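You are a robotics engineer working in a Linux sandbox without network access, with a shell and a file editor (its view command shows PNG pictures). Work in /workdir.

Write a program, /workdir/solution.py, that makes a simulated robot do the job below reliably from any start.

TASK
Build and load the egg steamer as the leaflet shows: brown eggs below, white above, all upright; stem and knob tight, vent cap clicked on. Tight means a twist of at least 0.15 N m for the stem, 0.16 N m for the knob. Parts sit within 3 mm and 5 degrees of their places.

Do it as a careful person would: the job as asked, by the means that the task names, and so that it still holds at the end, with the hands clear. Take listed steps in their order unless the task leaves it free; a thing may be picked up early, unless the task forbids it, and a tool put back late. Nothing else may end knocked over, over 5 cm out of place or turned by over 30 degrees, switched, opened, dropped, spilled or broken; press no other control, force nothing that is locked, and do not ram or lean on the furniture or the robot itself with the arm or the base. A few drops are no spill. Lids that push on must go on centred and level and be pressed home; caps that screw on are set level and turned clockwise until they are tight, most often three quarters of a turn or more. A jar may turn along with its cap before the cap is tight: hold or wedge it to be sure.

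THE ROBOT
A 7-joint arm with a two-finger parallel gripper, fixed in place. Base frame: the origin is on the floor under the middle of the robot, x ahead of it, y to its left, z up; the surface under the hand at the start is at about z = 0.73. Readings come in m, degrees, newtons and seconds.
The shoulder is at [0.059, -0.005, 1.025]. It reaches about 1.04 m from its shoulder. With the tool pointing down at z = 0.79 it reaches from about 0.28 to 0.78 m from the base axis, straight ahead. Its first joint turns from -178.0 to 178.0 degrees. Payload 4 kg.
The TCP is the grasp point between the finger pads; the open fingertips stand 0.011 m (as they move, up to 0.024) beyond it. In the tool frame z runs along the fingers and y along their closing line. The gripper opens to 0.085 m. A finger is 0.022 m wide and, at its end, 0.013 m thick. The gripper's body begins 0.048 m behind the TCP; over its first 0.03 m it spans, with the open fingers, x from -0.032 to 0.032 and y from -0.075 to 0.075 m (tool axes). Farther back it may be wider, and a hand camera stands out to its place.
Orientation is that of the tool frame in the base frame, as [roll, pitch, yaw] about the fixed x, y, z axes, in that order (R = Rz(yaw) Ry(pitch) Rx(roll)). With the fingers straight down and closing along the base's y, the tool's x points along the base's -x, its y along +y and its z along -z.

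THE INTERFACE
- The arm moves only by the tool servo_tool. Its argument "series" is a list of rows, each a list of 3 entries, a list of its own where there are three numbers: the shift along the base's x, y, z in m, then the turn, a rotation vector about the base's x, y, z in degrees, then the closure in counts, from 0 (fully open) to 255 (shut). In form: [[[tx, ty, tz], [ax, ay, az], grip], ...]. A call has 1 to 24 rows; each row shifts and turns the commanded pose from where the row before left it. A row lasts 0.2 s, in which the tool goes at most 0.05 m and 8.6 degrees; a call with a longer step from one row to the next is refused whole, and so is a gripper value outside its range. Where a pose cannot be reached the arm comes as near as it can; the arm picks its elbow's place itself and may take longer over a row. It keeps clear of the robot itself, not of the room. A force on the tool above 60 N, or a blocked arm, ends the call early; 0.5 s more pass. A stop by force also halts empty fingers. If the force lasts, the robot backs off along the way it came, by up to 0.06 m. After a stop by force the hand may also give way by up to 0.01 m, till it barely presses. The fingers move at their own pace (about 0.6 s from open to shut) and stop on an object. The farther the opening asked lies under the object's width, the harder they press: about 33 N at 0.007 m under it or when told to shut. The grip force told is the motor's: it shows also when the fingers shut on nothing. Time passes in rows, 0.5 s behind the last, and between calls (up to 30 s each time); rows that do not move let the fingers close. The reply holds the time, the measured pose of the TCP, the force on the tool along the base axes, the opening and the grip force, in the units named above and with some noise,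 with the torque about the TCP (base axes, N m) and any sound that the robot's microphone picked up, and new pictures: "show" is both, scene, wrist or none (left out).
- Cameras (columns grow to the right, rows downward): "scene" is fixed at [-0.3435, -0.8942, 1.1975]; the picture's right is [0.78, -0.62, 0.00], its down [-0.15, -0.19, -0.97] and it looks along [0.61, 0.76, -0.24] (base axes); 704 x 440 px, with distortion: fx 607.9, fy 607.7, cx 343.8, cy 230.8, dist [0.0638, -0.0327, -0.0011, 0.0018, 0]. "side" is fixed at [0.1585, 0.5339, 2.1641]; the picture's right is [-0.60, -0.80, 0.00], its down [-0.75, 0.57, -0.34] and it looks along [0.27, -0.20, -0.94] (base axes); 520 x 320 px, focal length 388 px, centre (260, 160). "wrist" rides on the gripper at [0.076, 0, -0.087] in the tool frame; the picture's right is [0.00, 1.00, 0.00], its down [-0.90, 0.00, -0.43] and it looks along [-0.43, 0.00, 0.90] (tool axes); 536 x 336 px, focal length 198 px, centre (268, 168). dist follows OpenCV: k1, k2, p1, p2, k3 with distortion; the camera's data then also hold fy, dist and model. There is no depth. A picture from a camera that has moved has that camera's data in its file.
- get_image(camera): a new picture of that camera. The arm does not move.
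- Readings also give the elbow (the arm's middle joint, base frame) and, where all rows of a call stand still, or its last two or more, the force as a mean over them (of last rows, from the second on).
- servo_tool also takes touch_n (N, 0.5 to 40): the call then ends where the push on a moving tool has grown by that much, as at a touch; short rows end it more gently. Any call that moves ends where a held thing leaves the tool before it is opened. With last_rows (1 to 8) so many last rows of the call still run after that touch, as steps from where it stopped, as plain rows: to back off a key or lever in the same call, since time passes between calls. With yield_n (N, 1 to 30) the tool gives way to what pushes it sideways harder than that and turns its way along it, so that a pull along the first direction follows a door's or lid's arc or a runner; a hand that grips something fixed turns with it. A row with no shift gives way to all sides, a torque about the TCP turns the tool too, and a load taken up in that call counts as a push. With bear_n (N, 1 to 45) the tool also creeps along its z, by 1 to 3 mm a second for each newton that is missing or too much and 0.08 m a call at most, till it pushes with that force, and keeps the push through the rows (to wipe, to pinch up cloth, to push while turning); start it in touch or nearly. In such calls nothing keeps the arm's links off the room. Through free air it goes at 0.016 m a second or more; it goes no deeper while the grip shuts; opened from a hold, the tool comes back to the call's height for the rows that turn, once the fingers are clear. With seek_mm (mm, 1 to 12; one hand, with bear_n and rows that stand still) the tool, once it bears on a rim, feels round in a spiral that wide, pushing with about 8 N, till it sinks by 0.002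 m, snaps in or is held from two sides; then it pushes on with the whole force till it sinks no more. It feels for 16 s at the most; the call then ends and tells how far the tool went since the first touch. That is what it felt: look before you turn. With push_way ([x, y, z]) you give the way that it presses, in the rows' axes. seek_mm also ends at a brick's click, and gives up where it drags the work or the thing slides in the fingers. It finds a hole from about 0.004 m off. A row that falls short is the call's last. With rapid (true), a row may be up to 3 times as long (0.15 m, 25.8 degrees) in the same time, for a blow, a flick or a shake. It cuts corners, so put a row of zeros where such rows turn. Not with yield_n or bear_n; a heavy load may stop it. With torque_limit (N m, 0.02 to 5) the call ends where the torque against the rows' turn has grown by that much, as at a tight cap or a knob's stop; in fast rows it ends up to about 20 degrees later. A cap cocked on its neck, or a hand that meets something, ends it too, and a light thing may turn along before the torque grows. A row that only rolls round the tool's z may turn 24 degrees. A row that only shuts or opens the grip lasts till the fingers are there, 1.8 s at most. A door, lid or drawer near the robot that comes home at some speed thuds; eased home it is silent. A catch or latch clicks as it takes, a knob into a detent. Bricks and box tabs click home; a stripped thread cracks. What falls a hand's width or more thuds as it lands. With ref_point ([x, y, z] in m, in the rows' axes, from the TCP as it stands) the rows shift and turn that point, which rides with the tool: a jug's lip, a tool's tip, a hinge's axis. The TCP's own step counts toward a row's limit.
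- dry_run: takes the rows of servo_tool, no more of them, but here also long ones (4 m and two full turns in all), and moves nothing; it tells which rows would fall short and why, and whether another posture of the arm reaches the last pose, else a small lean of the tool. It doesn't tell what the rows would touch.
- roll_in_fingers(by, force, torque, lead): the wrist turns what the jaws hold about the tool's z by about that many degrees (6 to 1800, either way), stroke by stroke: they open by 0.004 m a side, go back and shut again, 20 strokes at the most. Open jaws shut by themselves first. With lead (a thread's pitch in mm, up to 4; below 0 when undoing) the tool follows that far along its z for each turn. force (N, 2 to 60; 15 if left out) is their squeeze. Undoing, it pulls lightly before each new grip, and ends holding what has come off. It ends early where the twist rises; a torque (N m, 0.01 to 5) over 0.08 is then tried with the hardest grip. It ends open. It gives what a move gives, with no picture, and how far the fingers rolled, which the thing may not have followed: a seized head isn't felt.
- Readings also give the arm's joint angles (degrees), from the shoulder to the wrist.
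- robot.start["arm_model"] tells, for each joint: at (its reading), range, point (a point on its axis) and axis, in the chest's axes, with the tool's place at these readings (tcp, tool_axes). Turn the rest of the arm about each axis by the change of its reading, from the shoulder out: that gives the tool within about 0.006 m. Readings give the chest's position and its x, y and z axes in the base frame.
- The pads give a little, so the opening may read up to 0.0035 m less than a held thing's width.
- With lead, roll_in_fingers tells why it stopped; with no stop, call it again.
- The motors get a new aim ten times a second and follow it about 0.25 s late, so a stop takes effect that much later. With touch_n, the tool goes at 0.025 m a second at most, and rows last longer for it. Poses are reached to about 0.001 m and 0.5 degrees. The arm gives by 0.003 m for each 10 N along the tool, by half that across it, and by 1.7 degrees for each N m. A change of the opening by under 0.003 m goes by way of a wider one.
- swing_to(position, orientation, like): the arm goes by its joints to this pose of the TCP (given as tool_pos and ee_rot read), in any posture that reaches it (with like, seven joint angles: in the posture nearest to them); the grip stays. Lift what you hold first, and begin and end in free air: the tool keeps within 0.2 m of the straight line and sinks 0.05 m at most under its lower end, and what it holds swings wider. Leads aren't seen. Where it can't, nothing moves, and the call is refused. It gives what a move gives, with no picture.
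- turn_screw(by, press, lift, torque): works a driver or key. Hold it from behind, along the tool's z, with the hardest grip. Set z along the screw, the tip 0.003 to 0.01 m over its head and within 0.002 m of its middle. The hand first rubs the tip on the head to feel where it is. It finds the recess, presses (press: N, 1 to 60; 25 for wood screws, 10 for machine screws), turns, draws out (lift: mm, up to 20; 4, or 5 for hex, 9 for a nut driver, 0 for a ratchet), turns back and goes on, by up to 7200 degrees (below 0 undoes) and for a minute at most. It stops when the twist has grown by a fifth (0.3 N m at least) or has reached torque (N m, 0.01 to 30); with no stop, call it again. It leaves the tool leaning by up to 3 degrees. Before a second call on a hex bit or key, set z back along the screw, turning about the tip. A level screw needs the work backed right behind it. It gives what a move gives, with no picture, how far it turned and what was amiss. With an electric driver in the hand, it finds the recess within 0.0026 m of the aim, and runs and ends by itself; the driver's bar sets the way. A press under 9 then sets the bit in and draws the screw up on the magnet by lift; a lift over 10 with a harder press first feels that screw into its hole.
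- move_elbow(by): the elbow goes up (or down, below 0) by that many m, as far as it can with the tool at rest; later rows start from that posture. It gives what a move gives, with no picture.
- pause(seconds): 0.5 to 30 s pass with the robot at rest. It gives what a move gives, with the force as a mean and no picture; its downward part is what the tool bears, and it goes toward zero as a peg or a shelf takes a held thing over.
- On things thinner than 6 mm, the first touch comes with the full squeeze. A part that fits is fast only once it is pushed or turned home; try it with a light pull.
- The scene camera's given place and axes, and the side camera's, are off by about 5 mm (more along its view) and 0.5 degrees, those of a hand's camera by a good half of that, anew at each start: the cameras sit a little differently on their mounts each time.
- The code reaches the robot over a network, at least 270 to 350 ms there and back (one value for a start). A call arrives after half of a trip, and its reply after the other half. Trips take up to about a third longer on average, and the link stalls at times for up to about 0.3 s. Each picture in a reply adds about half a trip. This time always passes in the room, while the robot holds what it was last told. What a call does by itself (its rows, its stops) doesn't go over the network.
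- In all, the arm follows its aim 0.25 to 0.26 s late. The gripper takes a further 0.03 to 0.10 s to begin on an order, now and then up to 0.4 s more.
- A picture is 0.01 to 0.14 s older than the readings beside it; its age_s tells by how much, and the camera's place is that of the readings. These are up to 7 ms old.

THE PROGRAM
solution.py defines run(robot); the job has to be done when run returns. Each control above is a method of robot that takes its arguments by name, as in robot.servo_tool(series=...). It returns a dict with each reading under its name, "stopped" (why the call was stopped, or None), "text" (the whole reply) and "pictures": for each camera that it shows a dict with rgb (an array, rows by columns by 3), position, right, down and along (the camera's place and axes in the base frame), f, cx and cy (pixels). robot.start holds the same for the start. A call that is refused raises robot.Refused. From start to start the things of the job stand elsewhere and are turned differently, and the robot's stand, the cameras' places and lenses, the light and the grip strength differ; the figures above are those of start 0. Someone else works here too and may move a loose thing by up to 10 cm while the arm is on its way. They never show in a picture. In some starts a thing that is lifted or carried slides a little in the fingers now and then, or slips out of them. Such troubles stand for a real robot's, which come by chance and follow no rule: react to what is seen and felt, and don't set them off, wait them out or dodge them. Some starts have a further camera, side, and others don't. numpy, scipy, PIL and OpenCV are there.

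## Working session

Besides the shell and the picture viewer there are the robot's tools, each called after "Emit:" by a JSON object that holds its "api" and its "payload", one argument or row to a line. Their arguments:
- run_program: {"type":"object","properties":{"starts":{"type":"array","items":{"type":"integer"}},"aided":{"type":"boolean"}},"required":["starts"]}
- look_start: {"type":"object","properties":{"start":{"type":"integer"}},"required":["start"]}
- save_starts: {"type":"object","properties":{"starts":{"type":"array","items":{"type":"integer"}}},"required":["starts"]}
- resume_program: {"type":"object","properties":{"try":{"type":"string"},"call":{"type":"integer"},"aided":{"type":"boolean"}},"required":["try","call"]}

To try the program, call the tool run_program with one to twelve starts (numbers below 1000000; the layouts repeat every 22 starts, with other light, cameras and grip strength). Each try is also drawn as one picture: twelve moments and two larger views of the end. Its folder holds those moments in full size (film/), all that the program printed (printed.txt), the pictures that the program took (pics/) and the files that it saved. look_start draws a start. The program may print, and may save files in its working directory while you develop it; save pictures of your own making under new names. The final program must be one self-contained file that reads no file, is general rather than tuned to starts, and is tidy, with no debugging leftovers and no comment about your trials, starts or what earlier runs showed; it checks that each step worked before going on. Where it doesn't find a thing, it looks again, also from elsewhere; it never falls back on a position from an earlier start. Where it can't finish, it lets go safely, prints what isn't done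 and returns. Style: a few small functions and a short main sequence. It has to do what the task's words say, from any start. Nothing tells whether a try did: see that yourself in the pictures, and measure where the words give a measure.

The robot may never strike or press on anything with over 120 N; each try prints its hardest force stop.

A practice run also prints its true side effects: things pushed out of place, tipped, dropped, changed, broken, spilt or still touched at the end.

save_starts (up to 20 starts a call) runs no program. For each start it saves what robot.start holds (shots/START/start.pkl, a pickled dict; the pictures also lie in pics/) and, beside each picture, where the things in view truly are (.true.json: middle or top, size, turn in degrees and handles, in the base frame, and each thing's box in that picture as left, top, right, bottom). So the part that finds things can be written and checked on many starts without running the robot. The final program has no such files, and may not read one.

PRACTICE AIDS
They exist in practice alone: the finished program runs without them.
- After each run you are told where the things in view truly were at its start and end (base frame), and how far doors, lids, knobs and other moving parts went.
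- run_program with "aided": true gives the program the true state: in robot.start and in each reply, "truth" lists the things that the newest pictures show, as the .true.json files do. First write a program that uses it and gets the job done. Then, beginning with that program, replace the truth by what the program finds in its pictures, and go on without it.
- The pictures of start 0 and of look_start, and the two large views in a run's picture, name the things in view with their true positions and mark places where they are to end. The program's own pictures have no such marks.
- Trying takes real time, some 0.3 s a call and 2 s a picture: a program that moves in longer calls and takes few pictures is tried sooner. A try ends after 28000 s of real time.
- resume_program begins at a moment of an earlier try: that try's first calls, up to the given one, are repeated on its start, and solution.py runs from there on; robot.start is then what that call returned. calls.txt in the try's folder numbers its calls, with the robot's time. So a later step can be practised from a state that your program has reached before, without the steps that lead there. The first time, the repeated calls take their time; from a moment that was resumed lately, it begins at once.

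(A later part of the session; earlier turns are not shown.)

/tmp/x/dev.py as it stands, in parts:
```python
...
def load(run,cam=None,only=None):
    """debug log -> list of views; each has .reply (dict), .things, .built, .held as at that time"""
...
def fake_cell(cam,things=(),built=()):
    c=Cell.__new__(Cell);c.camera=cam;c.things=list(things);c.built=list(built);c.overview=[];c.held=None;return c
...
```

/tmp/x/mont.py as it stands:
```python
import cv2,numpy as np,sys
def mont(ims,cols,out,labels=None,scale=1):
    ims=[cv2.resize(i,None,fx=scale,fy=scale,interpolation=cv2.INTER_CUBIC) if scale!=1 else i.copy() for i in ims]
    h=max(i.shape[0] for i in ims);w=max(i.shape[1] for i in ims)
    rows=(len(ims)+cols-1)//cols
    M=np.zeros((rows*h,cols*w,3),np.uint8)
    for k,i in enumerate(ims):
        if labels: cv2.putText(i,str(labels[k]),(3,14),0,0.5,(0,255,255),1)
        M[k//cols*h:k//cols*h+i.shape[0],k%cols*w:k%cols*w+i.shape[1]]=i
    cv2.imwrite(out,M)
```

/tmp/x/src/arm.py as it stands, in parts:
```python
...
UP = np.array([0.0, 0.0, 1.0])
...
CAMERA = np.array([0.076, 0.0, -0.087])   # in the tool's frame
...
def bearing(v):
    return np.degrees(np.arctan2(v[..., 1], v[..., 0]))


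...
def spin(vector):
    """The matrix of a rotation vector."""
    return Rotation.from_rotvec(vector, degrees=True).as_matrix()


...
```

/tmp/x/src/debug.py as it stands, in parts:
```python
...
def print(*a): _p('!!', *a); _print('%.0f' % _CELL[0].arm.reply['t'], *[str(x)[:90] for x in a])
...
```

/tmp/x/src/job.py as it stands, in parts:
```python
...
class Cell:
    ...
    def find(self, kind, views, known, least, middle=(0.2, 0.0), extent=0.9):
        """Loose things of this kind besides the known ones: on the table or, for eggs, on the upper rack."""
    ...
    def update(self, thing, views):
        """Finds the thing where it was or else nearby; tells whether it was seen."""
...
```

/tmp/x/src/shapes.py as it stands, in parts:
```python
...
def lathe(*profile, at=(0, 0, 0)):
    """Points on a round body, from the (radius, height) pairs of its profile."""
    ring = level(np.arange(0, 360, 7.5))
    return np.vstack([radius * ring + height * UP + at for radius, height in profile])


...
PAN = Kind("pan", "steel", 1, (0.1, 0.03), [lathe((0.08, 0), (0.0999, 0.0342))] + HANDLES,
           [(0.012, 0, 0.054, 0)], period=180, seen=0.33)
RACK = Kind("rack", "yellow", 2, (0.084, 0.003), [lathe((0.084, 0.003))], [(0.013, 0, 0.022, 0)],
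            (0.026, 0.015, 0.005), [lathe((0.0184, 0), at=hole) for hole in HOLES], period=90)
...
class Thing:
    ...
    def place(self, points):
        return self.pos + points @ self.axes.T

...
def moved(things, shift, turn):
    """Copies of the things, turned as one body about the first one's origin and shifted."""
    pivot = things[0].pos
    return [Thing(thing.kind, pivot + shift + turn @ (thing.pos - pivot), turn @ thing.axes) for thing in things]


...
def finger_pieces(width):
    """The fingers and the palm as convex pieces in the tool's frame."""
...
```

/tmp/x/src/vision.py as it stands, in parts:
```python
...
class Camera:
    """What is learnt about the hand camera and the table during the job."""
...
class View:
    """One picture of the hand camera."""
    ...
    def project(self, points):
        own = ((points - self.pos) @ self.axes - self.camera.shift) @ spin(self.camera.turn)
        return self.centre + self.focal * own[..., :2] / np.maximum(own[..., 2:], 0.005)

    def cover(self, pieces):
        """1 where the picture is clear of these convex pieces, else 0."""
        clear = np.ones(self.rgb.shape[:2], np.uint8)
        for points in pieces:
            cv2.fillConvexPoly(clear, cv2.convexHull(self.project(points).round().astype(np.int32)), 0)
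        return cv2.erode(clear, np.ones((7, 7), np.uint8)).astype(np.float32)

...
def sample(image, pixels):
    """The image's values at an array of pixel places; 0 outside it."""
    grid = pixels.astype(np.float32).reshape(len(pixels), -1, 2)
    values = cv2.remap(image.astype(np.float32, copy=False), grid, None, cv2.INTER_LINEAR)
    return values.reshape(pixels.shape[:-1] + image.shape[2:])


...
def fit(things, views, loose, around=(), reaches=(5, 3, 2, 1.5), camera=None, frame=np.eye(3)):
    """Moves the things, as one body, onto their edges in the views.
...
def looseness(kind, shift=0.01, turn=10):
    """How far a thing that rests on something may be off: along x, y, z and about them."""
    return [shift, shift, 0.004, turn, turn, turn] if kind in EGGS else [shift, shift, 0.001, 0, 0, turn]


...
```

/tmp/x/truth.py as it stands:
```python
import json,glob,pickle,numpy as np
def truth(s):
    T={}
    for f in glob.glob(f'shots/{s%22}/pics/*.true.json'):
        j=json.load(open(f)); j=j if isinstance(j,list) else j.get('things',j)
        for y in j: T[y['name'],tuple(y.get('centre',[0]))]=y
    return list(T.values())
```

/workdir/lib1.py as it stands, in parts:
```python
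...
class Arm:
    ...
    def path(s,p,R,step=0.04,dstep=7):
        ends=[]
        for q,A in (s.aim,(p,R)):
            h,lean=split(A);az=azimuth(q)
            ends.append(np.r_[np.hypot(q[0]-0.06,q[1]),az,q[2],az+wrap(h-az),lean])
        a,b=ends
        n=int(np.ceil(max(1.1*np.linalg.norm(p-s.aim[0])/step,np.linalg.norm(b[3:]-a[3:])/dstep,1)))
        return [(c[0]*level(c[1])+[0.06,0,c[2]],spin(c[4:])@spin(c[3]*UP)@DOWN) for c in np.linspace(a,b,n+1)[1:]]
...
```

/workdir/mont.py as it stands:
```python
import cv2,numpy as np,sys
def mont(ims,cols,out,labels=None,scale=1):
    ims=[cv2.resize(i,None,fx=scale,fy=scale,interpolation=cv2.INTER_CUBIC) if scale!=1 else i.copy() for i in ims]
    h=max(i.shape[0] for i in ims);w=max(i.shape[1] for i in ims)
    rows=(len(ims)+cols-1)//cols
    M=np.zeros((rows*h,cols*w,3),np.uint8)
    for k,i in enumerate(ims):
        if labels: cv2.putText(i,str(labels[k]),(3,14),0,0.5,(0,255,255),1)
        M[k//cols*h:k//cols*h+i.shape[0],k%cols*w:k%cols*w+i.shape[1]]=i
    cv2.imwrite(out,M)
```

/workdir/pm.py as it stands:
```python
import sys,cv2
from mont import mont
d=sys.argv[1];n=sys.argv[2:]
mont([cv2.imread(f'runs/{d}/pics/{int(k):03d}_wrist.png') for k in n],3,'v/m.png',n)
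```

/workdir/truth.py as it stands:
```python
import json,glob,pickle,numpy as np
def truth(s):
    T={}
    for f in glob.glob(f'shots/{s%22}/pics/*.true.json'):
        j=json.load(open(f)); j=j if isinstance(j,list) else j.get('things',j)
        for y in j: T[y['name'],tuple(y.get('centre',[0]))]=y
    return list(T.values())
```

View /workdir/v/m.png

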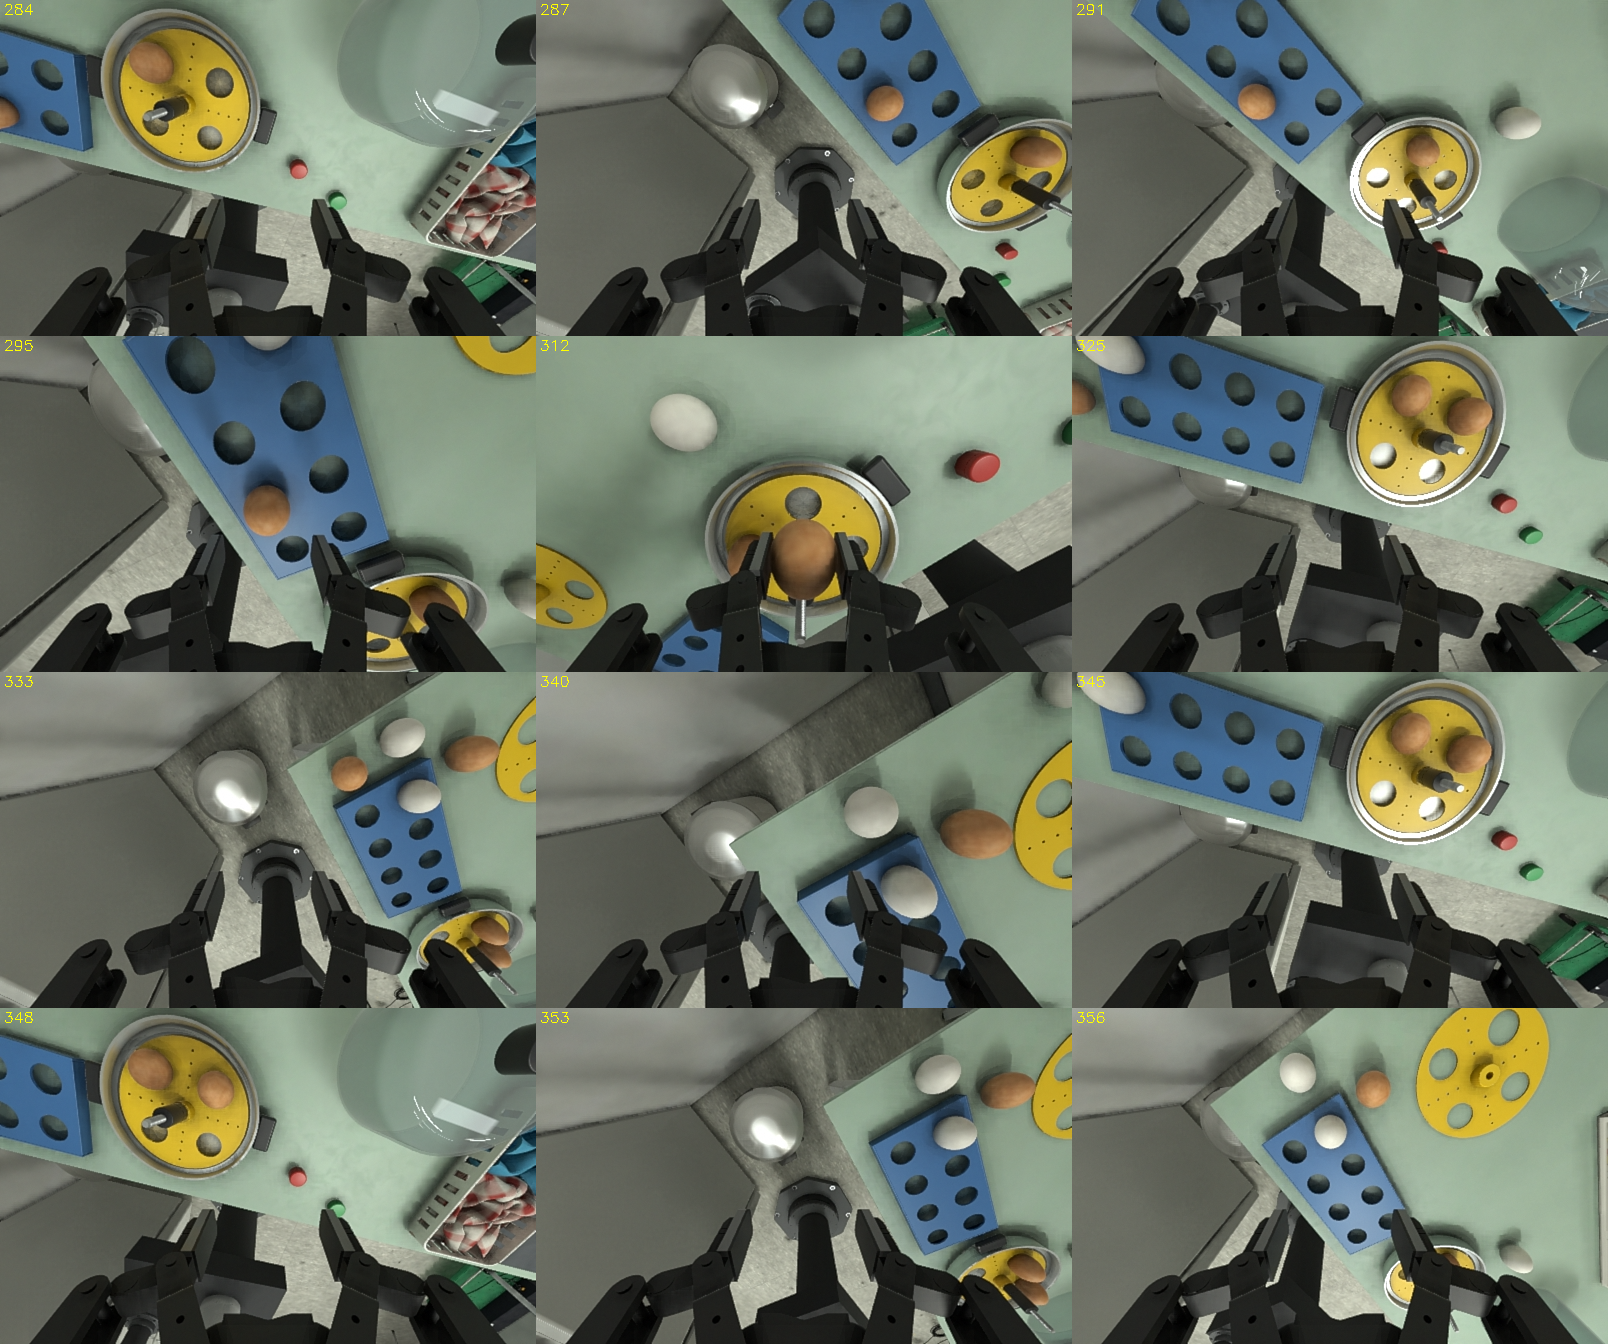

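```bash
cd /workdir && python3 - <<'E'
import cv2
from mont import mont
d='042_start152'
mont([cv2.imread(f'runs/{d}/pics/{k:03d}_wrist.png') for k in (333,336,340,353)],2,'v/m.png',[333,336,340,353],1.5)
E
for k in 333 336 340; do cat runs/042_start152/pics/${k}_wrist.json; echo; done; ls runs/042_start152/film; ls runs/042_start159/pics | grep png | tr '\n' ' ' | sed 's/_wrist.png//g'
```

```text
{"position": [0.3261, 0.6455, 1.0273], "right": [0.8561, -0.5169, 0.0035], "down": [-0.467, -0.7706, 0.4337], "along": [-0.2215, -0.3729, -0.9011], "f": 198.3, "cx": 268.0, "cy": 168.0, "age_s": 0.022}
{"position": [0.5103, 0.532, 1.0267], "right": [0.8516, -0.5242, 0.0055], "down": [-0.4744, -0.7661, 0.4336], "along": [-0.2231, -0.3718, -0.9012], "f": 198.3, "cx": 268.0, "cy": 168.0, "age_s": 0.019}
{"position": [0.4339, 0.6159, 0.9233], "right": [0.8599, -0.5105, 0.0009], "down": [-0.492, -0.8282, 0.2681], "along": [-0.1361, -0.231, -0.9634], "f": 198.3, "cx": 268.0, "cy": 168.0, "age_s": 0.043}
00_0s.png
01_52s.png
02_88s.png
03_138s.png
04_197s.png
05_280s.png
06_349s.png
07_550s.png
08_771s.png
09_1005s.png
10_1119s.png
11_1268s.png
000_scene.png 000_side.png 000 004 006 009 011 014 016 021 025 029 033 038 042 046 049 053 058 063 067 070 074 079 089 108 111 116 119 124 127 132 135 140 143 147 150 153 157 161 177 192 195 200 203 206 211 215 232 236 240 243 247 251 254 257 261 272 284 287 290 293 297 309 312 315 318 321 325 329 332 335 338 342 346 349 352 356 359 362 365 370 373 376 379 
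```

View /workdir/v/m.png

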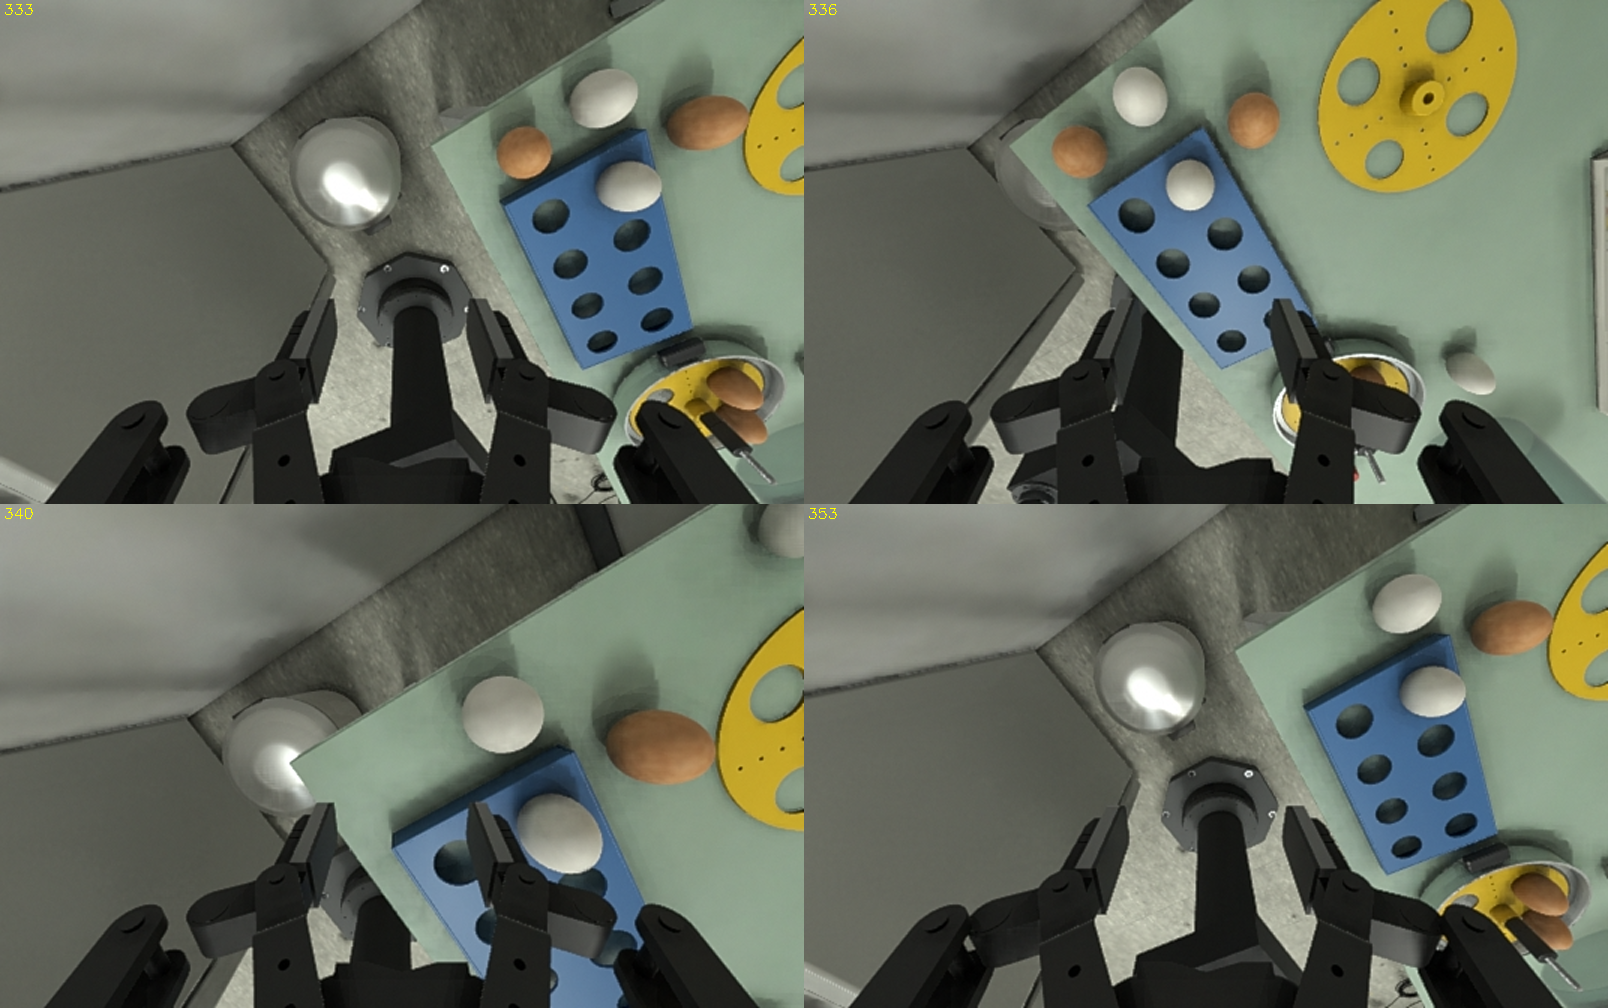

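```bash
cd /workdir && cat > fv.py <<'E'
from dev import *
import json
def pv(d,k,cam):
    j=json.load(open(f'runs/{d}/pics/{k:03d}_wrist.json'));j['rgb']=cv2.imread(f'runs/{d}/pics/{k:03d}_wrist.png')[:,:,::-1].copy()
    return View(j,cam)
def ray(v,px,z):
    r=v.axes@np.r_[(np.array(px)-v.centre)/v.focal,1];return v.pos+r*(z-v.pos[2])/r[2]
E
python3 - <<'E'
from fv import *
cam=Camera();d='042_start152'
for k,px in((333,(524/1.5,153/1.5)),(336,((1080-804)/1.5,151/1.5))):
    v=pv(d,k,cam);print(k,ray(v,px,.758),ray(v,px,.751))
v=pv(d,336,cam);print('corner',ray(v,((1010-804)/1.5,146/1.5),.73))
v=pv(d,340,cam);print('hand',v.pos, v.axes[:,2])
E
python3 pm.py 042_start159 287 290 293 297 309 312 315 318 321
```

```text
333 [0.4    0.5599 0.758 ] [0.4019 0.5576 0.751 ]
336 [0.4023 0.5594 0.758 ] [0.3995 0.5601 0.751 ]
corner [0.3381 0.6002 0.73  ]
hand [0.4339 0.6159 0.9233] [-0.1361 -0.231  -0.9634]
```

View /workdir/v/m.png

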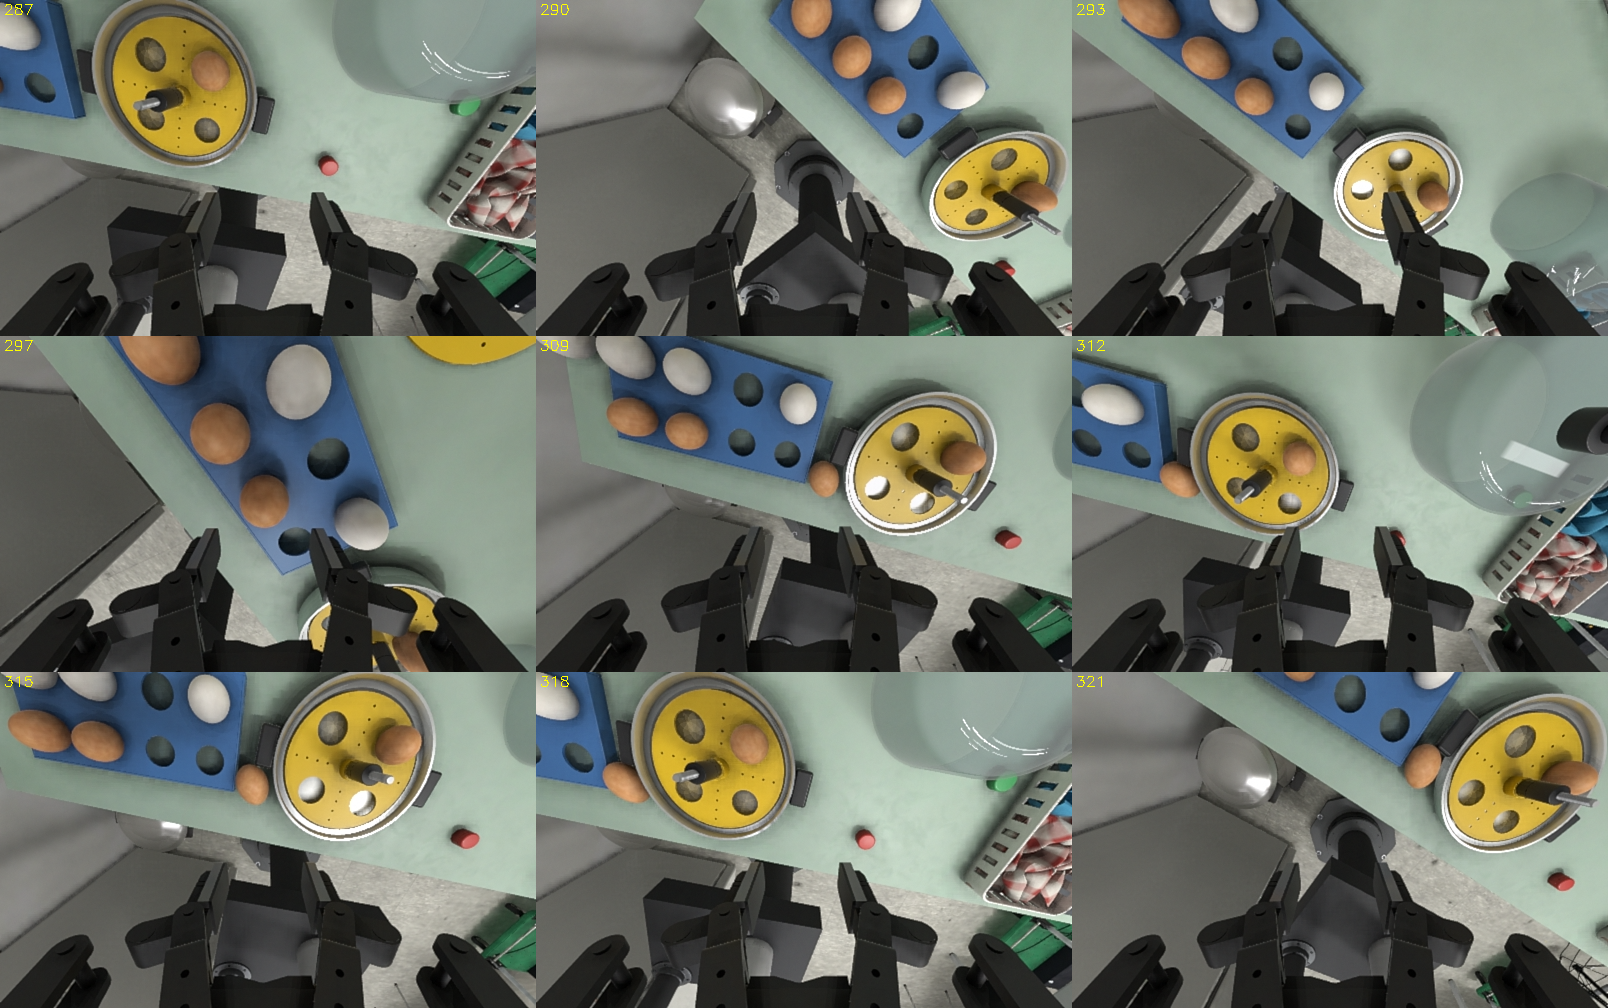

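```bash
cd /workdir; cat t42.py; sed -n 40,80p dev.py; ls runs/042_start160/pics | grep png | tr '\n' ' ' | sed 's/_wrist.png//g'; grep -v -e servo_tool -e get_image runs/042_start160/calls.txt | tr '\n' ';'
```

```text
# true yaw of the upper rack against the pan, by step
import pickle,glob,sys,re,numpy as np
wrap=lambda a:(a+45)%90-45
for d in sorted(sum([glob.glob(f'runs/{a}_*/') for a in sys.argv[1:]],[])):
    fs=sorted(glob.glob(d+'log?.pkl'))
    if not fs: continue
    st=[(float(l[:7]),int(l.split()[3])) for l in open(d+'trace.txt') if '=== step' in l]
    out=[];last=None;ls=None
    for f in fs:
        for r in pickle.load(open(f,'rb')):
            T=r['truth'] or [];pan=[t for t in T if t['name']=='steamer pan'];rk=[t for t in T if t['name']=='egg rack' and .82<t['centre'][2]<.835 and pan and np.hypot(*np.subtract(t['centre'],pan[0]['centre'])[:2])<.01]
            if not rk: continue
            s=[k for t,k in st if t<r['t']][-1];e=(int(wrap(rk[0]['yaw']-pan[0]['yaw'])),int(wrap(pan[0]['yaw'])))
            if s!=ls or e!=last: out.append((' %d:'%s if s!=ls else ',')+'%d'%e[0]+('(p%d)'%e[1] if not last or e[1]!=last[1] else ''))
            ls,last=s,e
    print(d[5:-1].replace('_start',' '),''.join(out))
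FILES=sorted(glob.glob('runs/01[56]_*/log.pkl'))
def calibrated(f,verbose=False):
    s=int(f.split('start')[1].split('/')[0]);cam,V=loadlog(f)
    S=[v for v in V if v.tag in('wide','survey')]
    B=blobs(RACK,S,[.2,0],.9);table_colour(cam,V,B[:2])
    q,rack=examine(RACK,S,min(B[:2],key=lambda p:np.hypot(*p[:2])))
    C=[v for v in V if v.tag=='cal']
    q2=fit(rack,C+S,[.01,.01,.01,0,0,5],(8,5,3,2,1.5,1.5),cam);cam.table=rack.pos[2]
    if verbose: print(s,len(B),round(q,2),round(q2,2),(cam.shift*1000).round(1),cam.turn.round(2),'rack err',((rack.pos-nearest_true(s,rack)['centre']+.011*UP)*1000).round(1))
    return s,cam,V
KBY={k.name:k for k in LARGE + SMALL}
def records(run):
    d=glob.glob(f'runs/{run}*/')[0]
    return [r for f in sorted(glob.glob(d+'log*.pkl')) for r in pickle.load(open(f,'rb'))]
def load(run,cam=None,only=None):
    """debug log -> list of views; each has .reply (dict), .things, .built, .held as at that time"""
    V=[]
    for i,r in enumerate(records(run)):
        if only is not None and i not in only: V.append(None);continue
        p=r['pictures']['wrist'];p['rgb']=cv2.imdecode(p['rgb'],1)
        c=cam
        if c is None: c=Camera();vars(c).update(r['camera'])
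        v=mkview(r,c);v.tag=r['tag'];v.things=[Thing(KBY[t[0]],t[1],t[2]) for t in r['things']]
        v.built=[v.things[i] for i in r['built']] if 'built' in r else [t for t,u in zip(v.things,r['things']) if u[3]]
        v.held=None
        if r['in_hand']:
            P,R=pose_of(r['pose']);n,a,b=r['in_hand'];v.held=Thing(KBY[n],P+R@a,R@b)
            del v.things[r['held'] if 'held' in r else [u[4] for u in r['things']].index(True)]
        V.append(v)
    return V
def bgr(v): return v.rgb[:,:,::-1].astype(np.uint8)
def desc(t): return '%s %s tilt %.1f@%.0f yaw %.1f' % (t.kind.name, t.pos.round(4), t.tilt(), bearing(t.axes[:, 2]), bearing(t.axes[:, 0]))
def true_of(v,t):
    T=[u for u in v.reply['truth'] or [] if u['name']==NAME.get(t.kind.name,t.kind.name)]
    return min(T,key=lambda u:np.linalg.norm(np.array(u['centre'])-t.pos)) if T else None
def fake_cell(cam,things=(),built=()):
    c=Cell.__new__(Cell);c.camera=cam;c.things=list(things);c.built=list(built);c.overview=[];c.held=None;return c
def unpack(r):
    r=dict(r);p=dict(r['pictures']['wrist']);p['rgb']=cv2.imdecode(p['rgb'],1);r['pictures']={'wrist':p}
    c=Camera();vars(c).update(r['camera']);v=mkview(r,c);v.things=[Thing(KBY[t[0]],t[1],t[2]) for t in r['things']]
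    v.built=[v.things[i] for i in r['built']];v.held=None
000_scene.png 000_side.png 000 004 006 009 011 014 016 021 025 029 034 038 042 046 049 053 058 061 065 069 072 077 081 084 088 091 096 112 131 135 139 143 149 152 157 160 163 167 170 173 178 191 203 206 211 214 217 220 225 240 243 248 251 254 257 260 264 268 279 289 292 296 299 303 317 330 333 337 340 344 362 374 378 382 385 390 399 409 412 417 420 423 426 429 432 436 447 460 464 467 470 474 477 480 483 486 490 494 497 501 509 525 528 531 534 537 540 544 561 564 568 571 574 577 580 583 587 598 610 613 616 619 623 632 645 648 652 655 659 671 683 686 690 693 697 708 718 722 725 728 731 734 737 740 744 753 769 772 775 778 783 786 789 792 795 798 801 804 809 819 833 836 839 842 852 855 859 862 2 9.5 s swing_to;4 12.4 s swing_to;6 15.4 s swing_to;8 18.9 s swing_to;10 23.0 s swing_to;12 26.7 s swing_to;25 59.0 s swing_to;44 99.6 s swing_to;60 124.4 s swing_to;121 238.9 s swing_to;196 429.3 s roll_in_fingers;197 454.2 s roll_in_fingers;317 675.4 s swing_to;399 842.6 s swing_to;444 928.1 s swing_to;499 1084.8 s roll_in_fingers;500 1155.3 s roll_in_fingers;501 1193.9 s roll_in_fingers;723 1629.0 s swing_to;785 1739.4 s swing_to;
```

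```bash
cd /workdir && for r in 035 036 037; do python3 t42.py $r 2>&1 | tail -13; done
```

```text
036 127  6:2(p-1) 7:2 8:2 9:2,0(p-2) 10:0,1 11:1 12:1 13:1 15:1
036 128  6:2(p0) 7:2 8:2 9:2,0 10:0 11:0 12:0 13:0 15:0
036 129  6:2(p0) 7:2 8:2 9:2,1 10:1,2,0,-1,0 11:0 12:0 13:0 15:0
036 130  6:2(p0) 7:2 8:2 9:2,0 10:0,1,0,1 11:1 12:1 13:1 15:1
036 131 
036 132  6:2(p-3) 7:2 8:2 9:2,0 10:0,-1,0,-1 11:-1 12:-1 13:-1 15:-1
036 133  6:3(p-5) 7:3,2 8:2 9:2,0 10:0,1,0 11:0 12:0 13:0 15:0
036 134  6:2(p0) 7:2 8:2,0 9:0,-3 10:-3,-4,-3,-2 11:-2 12:-2 13:-2 15:-2
036 135  6:2(p0) 7:2 8:2 9:2,1 10:1,2,1,2,3,2,1,2 11:2 12:2 13:2 15:2
036 136  6:0(p2) 7:0,2 8:2 9:2,1 10:1,2,1,2,3,2,1,2,1,2,3,4,5,4,5,6,5,11,10,9,10,11,10 11:10 12:10 13:10 15:10
036 137  6:2(p-1) 7:2 8:2 9:2,0 10:0 11:0 12:0 13:0 15:0
036 138  6:2(p6) 7:2 8:2 9:2,-1 10:-1 11:-1 12:-1 13:-1 15:-1
037 139  6:2(p-2) 7:2 8:2,3(p-3) 9:3,1 10:1,2,1 11:1 12:1 13:1 15:1
037 140  6:2(p1) 7:2 8:2 9:2,0 10:0,1,0
037 141  6:2(p-1) 7:2 8:2 9:2,0 10:0,1 11:1 12:1 13:1 15:1
037 142  6:2(p0) 7:2 8:2 9:2,0 10:0,1 11:1 12:1 13:1 15:1
037 143  6:2(p0) 7:2 8:2 9:2,-1 10:-1,-2 11:-2 12:-2 13:-2 15:-2
037 144  6:4(p0) 7:4,2 8:2 9:2,0 10:0 11:0 12:0 13:0 15:0
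037 145  6:1(p-8) 7:1 8:1 9:1,-1 10:-1 11:-1 12:-1 13:-1 15:-1
037 146  6:2(p41) 7:2 8:2 9:2,3 10:3,2,3 11:3 12:3 13:3 15:3
037 147  6:2(p0) 7:2 8:2 9:2,1 10:1 11:1 12:1 13:1,2
037 148  6:3(p0) 7:3 8:3,2(p1) 9:2,1(p0) 10:1,2 11:2 12:2 13:2 15:2
037 149  6:2(p-2) 7:2 8:2 9:2,-1 10:-1,-2 11:-2 12:-2 13:-2 15:-2
037 150  6:2(p0) 7:2 8:2 9:2,-2 10:-2,-1,-2,-1 11:-1 12:-1 13:-1 15:-1
```

```bash
cd /workdir && cat > t60.py <<'E'
from fv import *
d=sys.argv[1];ks=sorted(int(os.path.basename(f)[:3]) for f in glob.glob(f'runs/{d}/pics/*_wrist.png'))[1:] if (os:=__import__('os')) else 0
cam=Camera()
def V(k):
    v=pv(d,k,cam);ax=v.axes@np.array([[0,1,0],[-.9,0,-.43],[-.43,0,.9]]);ax=Rotation.from_matrix(ax).as_matrix();p=v.pos-ax@CAMERA
    v.clear=v.cover([p+b@ax.T for b in finger_pieces(0.045)]+[p+b@ax.T for b in finger_pieces(0.06)]);v.tcp=p;v.k=k;return v
views=[V(k) for k in ks[:11]]
c=fake_cell(cam);racks=c.find(RACK,views[:6],[],.25);rack=min(racks[:2],key=lambda t:np.hypot(*t.pos[:2]))
q,(rack,)=fit([rack],views,[0.01,0.01,0.01,0,0,5],(),(8,5,3,2,1.5,1.5),cam)
cam.table,cam.table_colour=rack.pos[2],np.median(np.vstack([sample(v.rgb,v.project(rack.place(lathe((0.1,0))))) for v in views[-5:]]),0)
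print(q,cam.shift,cam.turn,cam.table)
pickle.dump(vars(cam),open(f'/tmp/cam_{d}.pkl','wb'))
E
python3 t60.py 042_start160; python3 pm.py 042_start160 525 528 531 534 537 540 544 561 564 568 571 574 577 580 583
```

```text
0.9377259029972149 [ 0.0004  0.0011 -0.0045] [-0.246   0.3253  0.2183] 0.730011783886705
```

View /workdir/v/m.png

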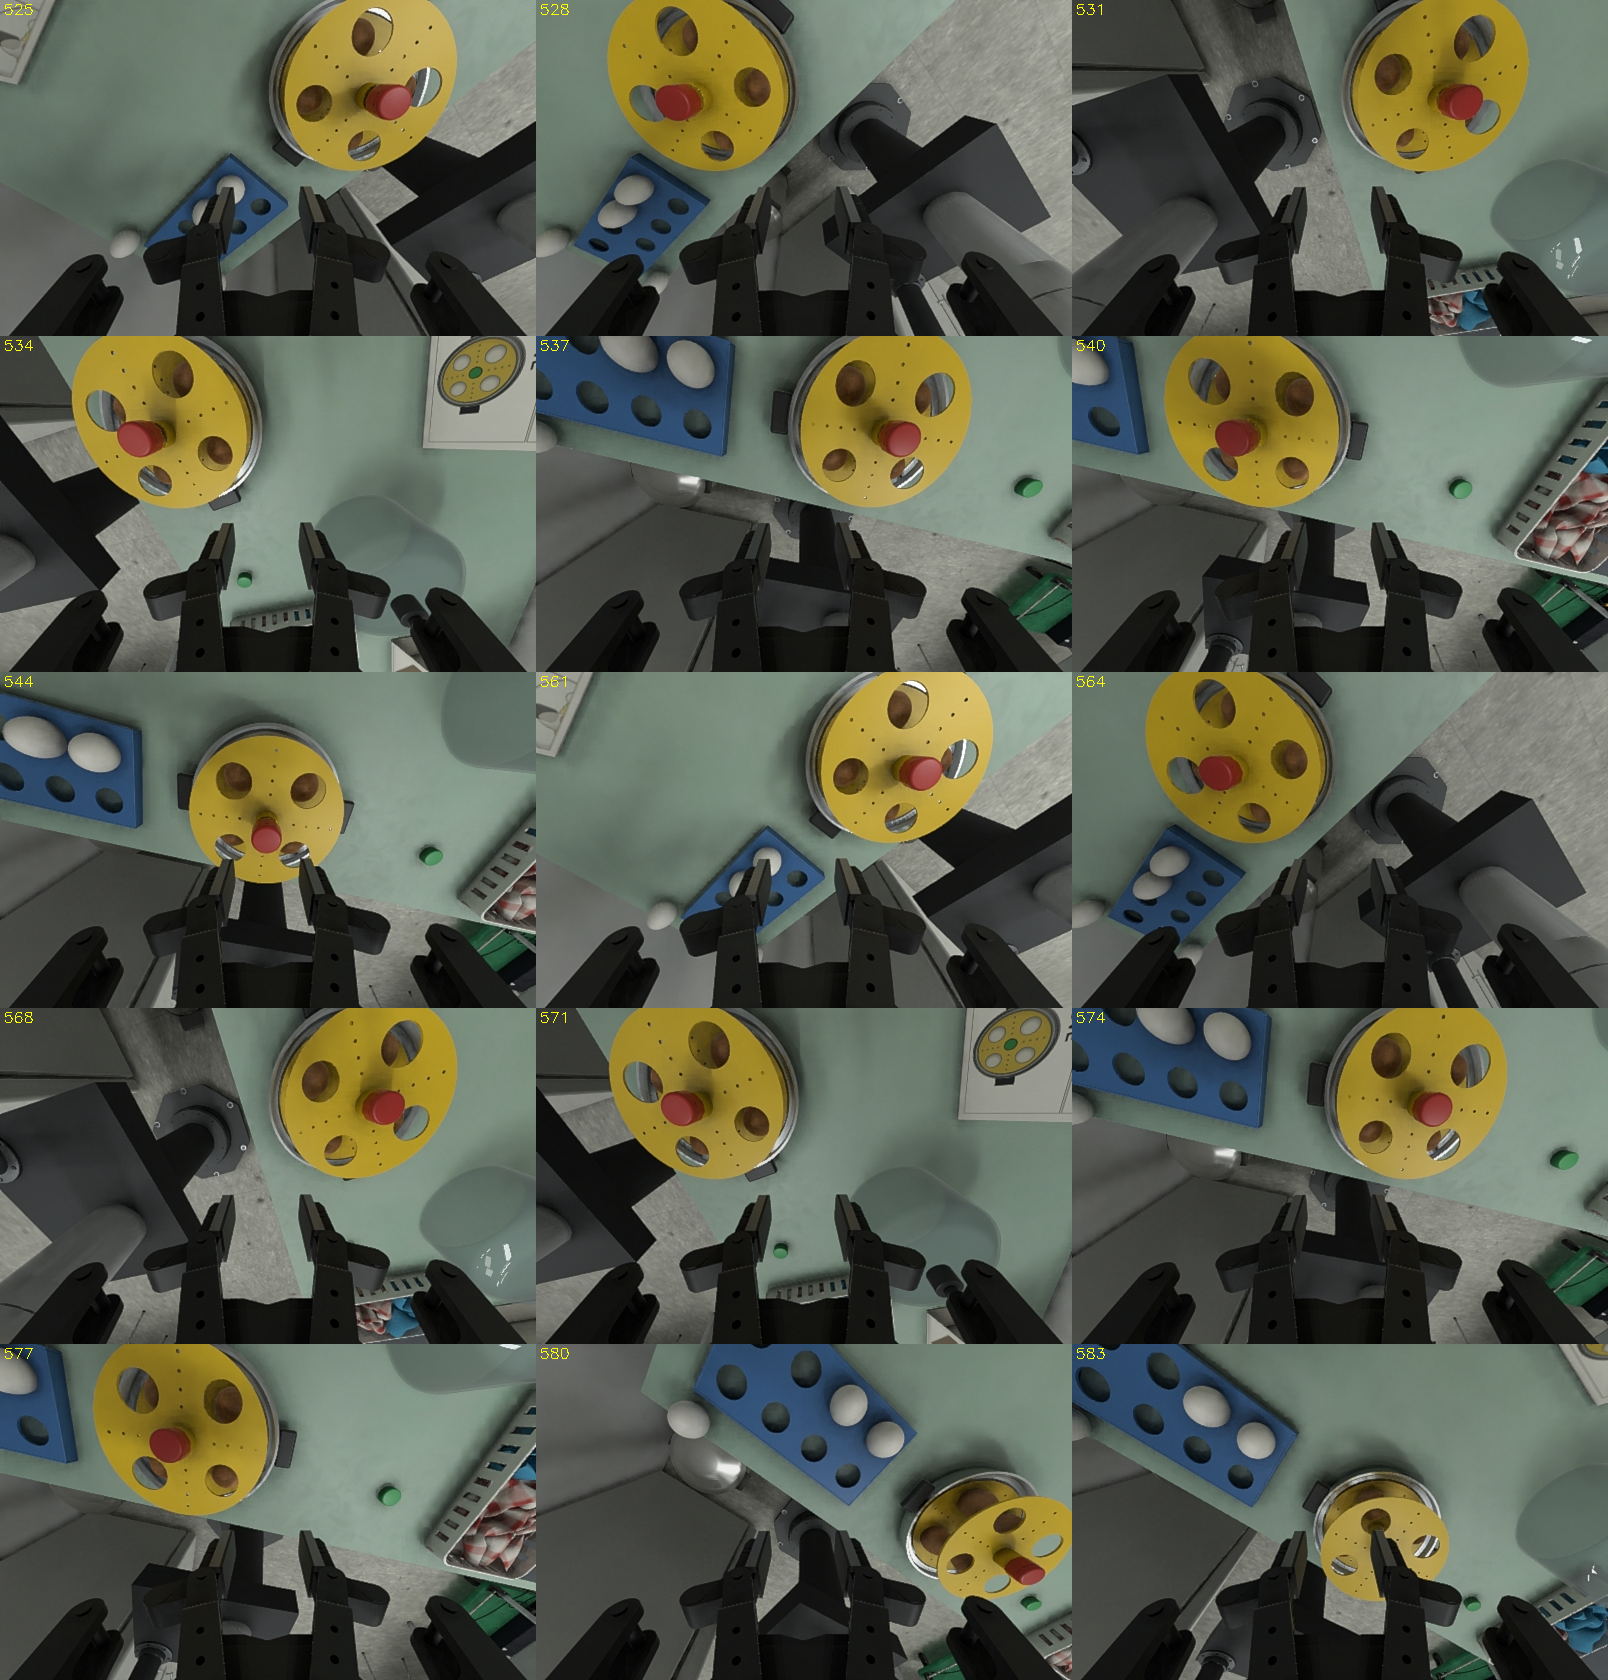

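```bash
cd /workdir && cat >> fv.py <<'E'
def final_views(d,ks,widths=(0.045,0.06)):
    cam=Camera();vars(cam).update(pickle.load(open(f'/tmp/cam_{d}.pkl','rb')));out=[]
    for k in ks:
        v=pv(d,k,cam);ax=Rotation.from_matrix(v.axes@np.array([[0,1,0],[-.9,0,-.43],[-.43,0,.9]])).as_matrix();p=v.pos-ax@CAMERA
        v.clear=v.cover([p+b@ax.T for w in widths for b in finger_pieces(w)]);v.tcp=p;v.k=k;out.append(v)
    return cam,out
E
python3 - <<'E'
from fv import *
d='042_start160'
for ks in ((464,467,470,474),(477,480,483,486),(490,494),(525,528,531,534),(537,540),(561,564,568,571),(574,577),(610,613),(645,648),(683,686),(718,722,725,728)):
    cam,V=final_views(d,ks)
    pan=Thing(PAN,np.array([.4735,.111,.73]),spin(-85*UP));rack=Thing(RACK,np.array([.4735,.111,.817]),spin(7*UP))
    q,(r,)=fit([rack],V,looseness(RACK,.002,4))
    res=[fit(moved([pan],0,spin(t*UP)),V,[.002,.002,0,0,0,3],[r]) for t in (0,-5,5)]
    print(ks,'rack q%.2f'%q,r.pos,'%.1f'%bearing(r.axes[:,0]),'| pan',['q%.2f %.1f'%(q,bearing(p.axes[:,0])) for q,(p,) in res])
E
```

```text
(464, 467, 470, 474) rack q0.59 [0.4741 0.1105 0.8171] 7.6 | pan ['q0.64 -84.4', 'q0.55 -86.2', 'q0.64 -84.4']
(477, 480, 483, 486) rack q0.62 [0.474  0.1106 0.817 ] 7.7 | pan ['q0.60 -84.3', 'q0.45 -90.4', 'q0.60 -84.2']
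(490, 494) rack q0.59 [0.4741 0.1106 0.8167] 7.7 | pan ['q0.51 -84.3', 'q0.37 -89.1', 'q0.51 -84.3']
(525, 528, 531, 534) rack q0.54 [0.4743 0.1102 0.8168] 7.7 | pan ['q0.64 -84.5', 'q0.56 -86.3', 'q0.64 -84.4']
(537, 540) rack q0.66 [0.4743 0.1103 0.8171] 7.7 | pan ['q0.55 -84.4', 'q0.37 -90.1', 'q0.55 -84.4']
(561, 564, 568, 571) rack q0.56 [0.4742 0.1102 0.817 ] 8.2 | pan ['q0.64 -84.5', 'q0.55 -86.6', 'q0.64 -84.5']
(574, 577) rack q0.66 [0.4742 0.1102 0.8169] 8.3 | pan ['q0.53 -84.6', 'q0.32 -91.0', 'q0.53 -84.6']
(610, 613) rack q0.55 [0.4741 0.1101 0.8168] 8.4 | pan ['q0.56 -84.5', 'q0.35 -90.6', 'q0.56 -84.4']
(645, 648) rack q0.47 [0.4744 0.1102 0.8169] 8.4 | pan ['q0.57 -84.4', 'q0.40 -86.9', 'q0.57 -84.4']
(683, 686) rack q0.41 [0.4744 0.1102 0.8168] 8.5 | pan ['q0.53 -84.5', 'q0.35 -88.7', 'q0.53 -84.5']
(718, 722, 725, 728) rack q0.25 [0.4742 0.1105 0.8167] 8.4 | pan ['q0.65 -84.6', 'q0.59 -85.8', 'q0.65 -84.6']
```

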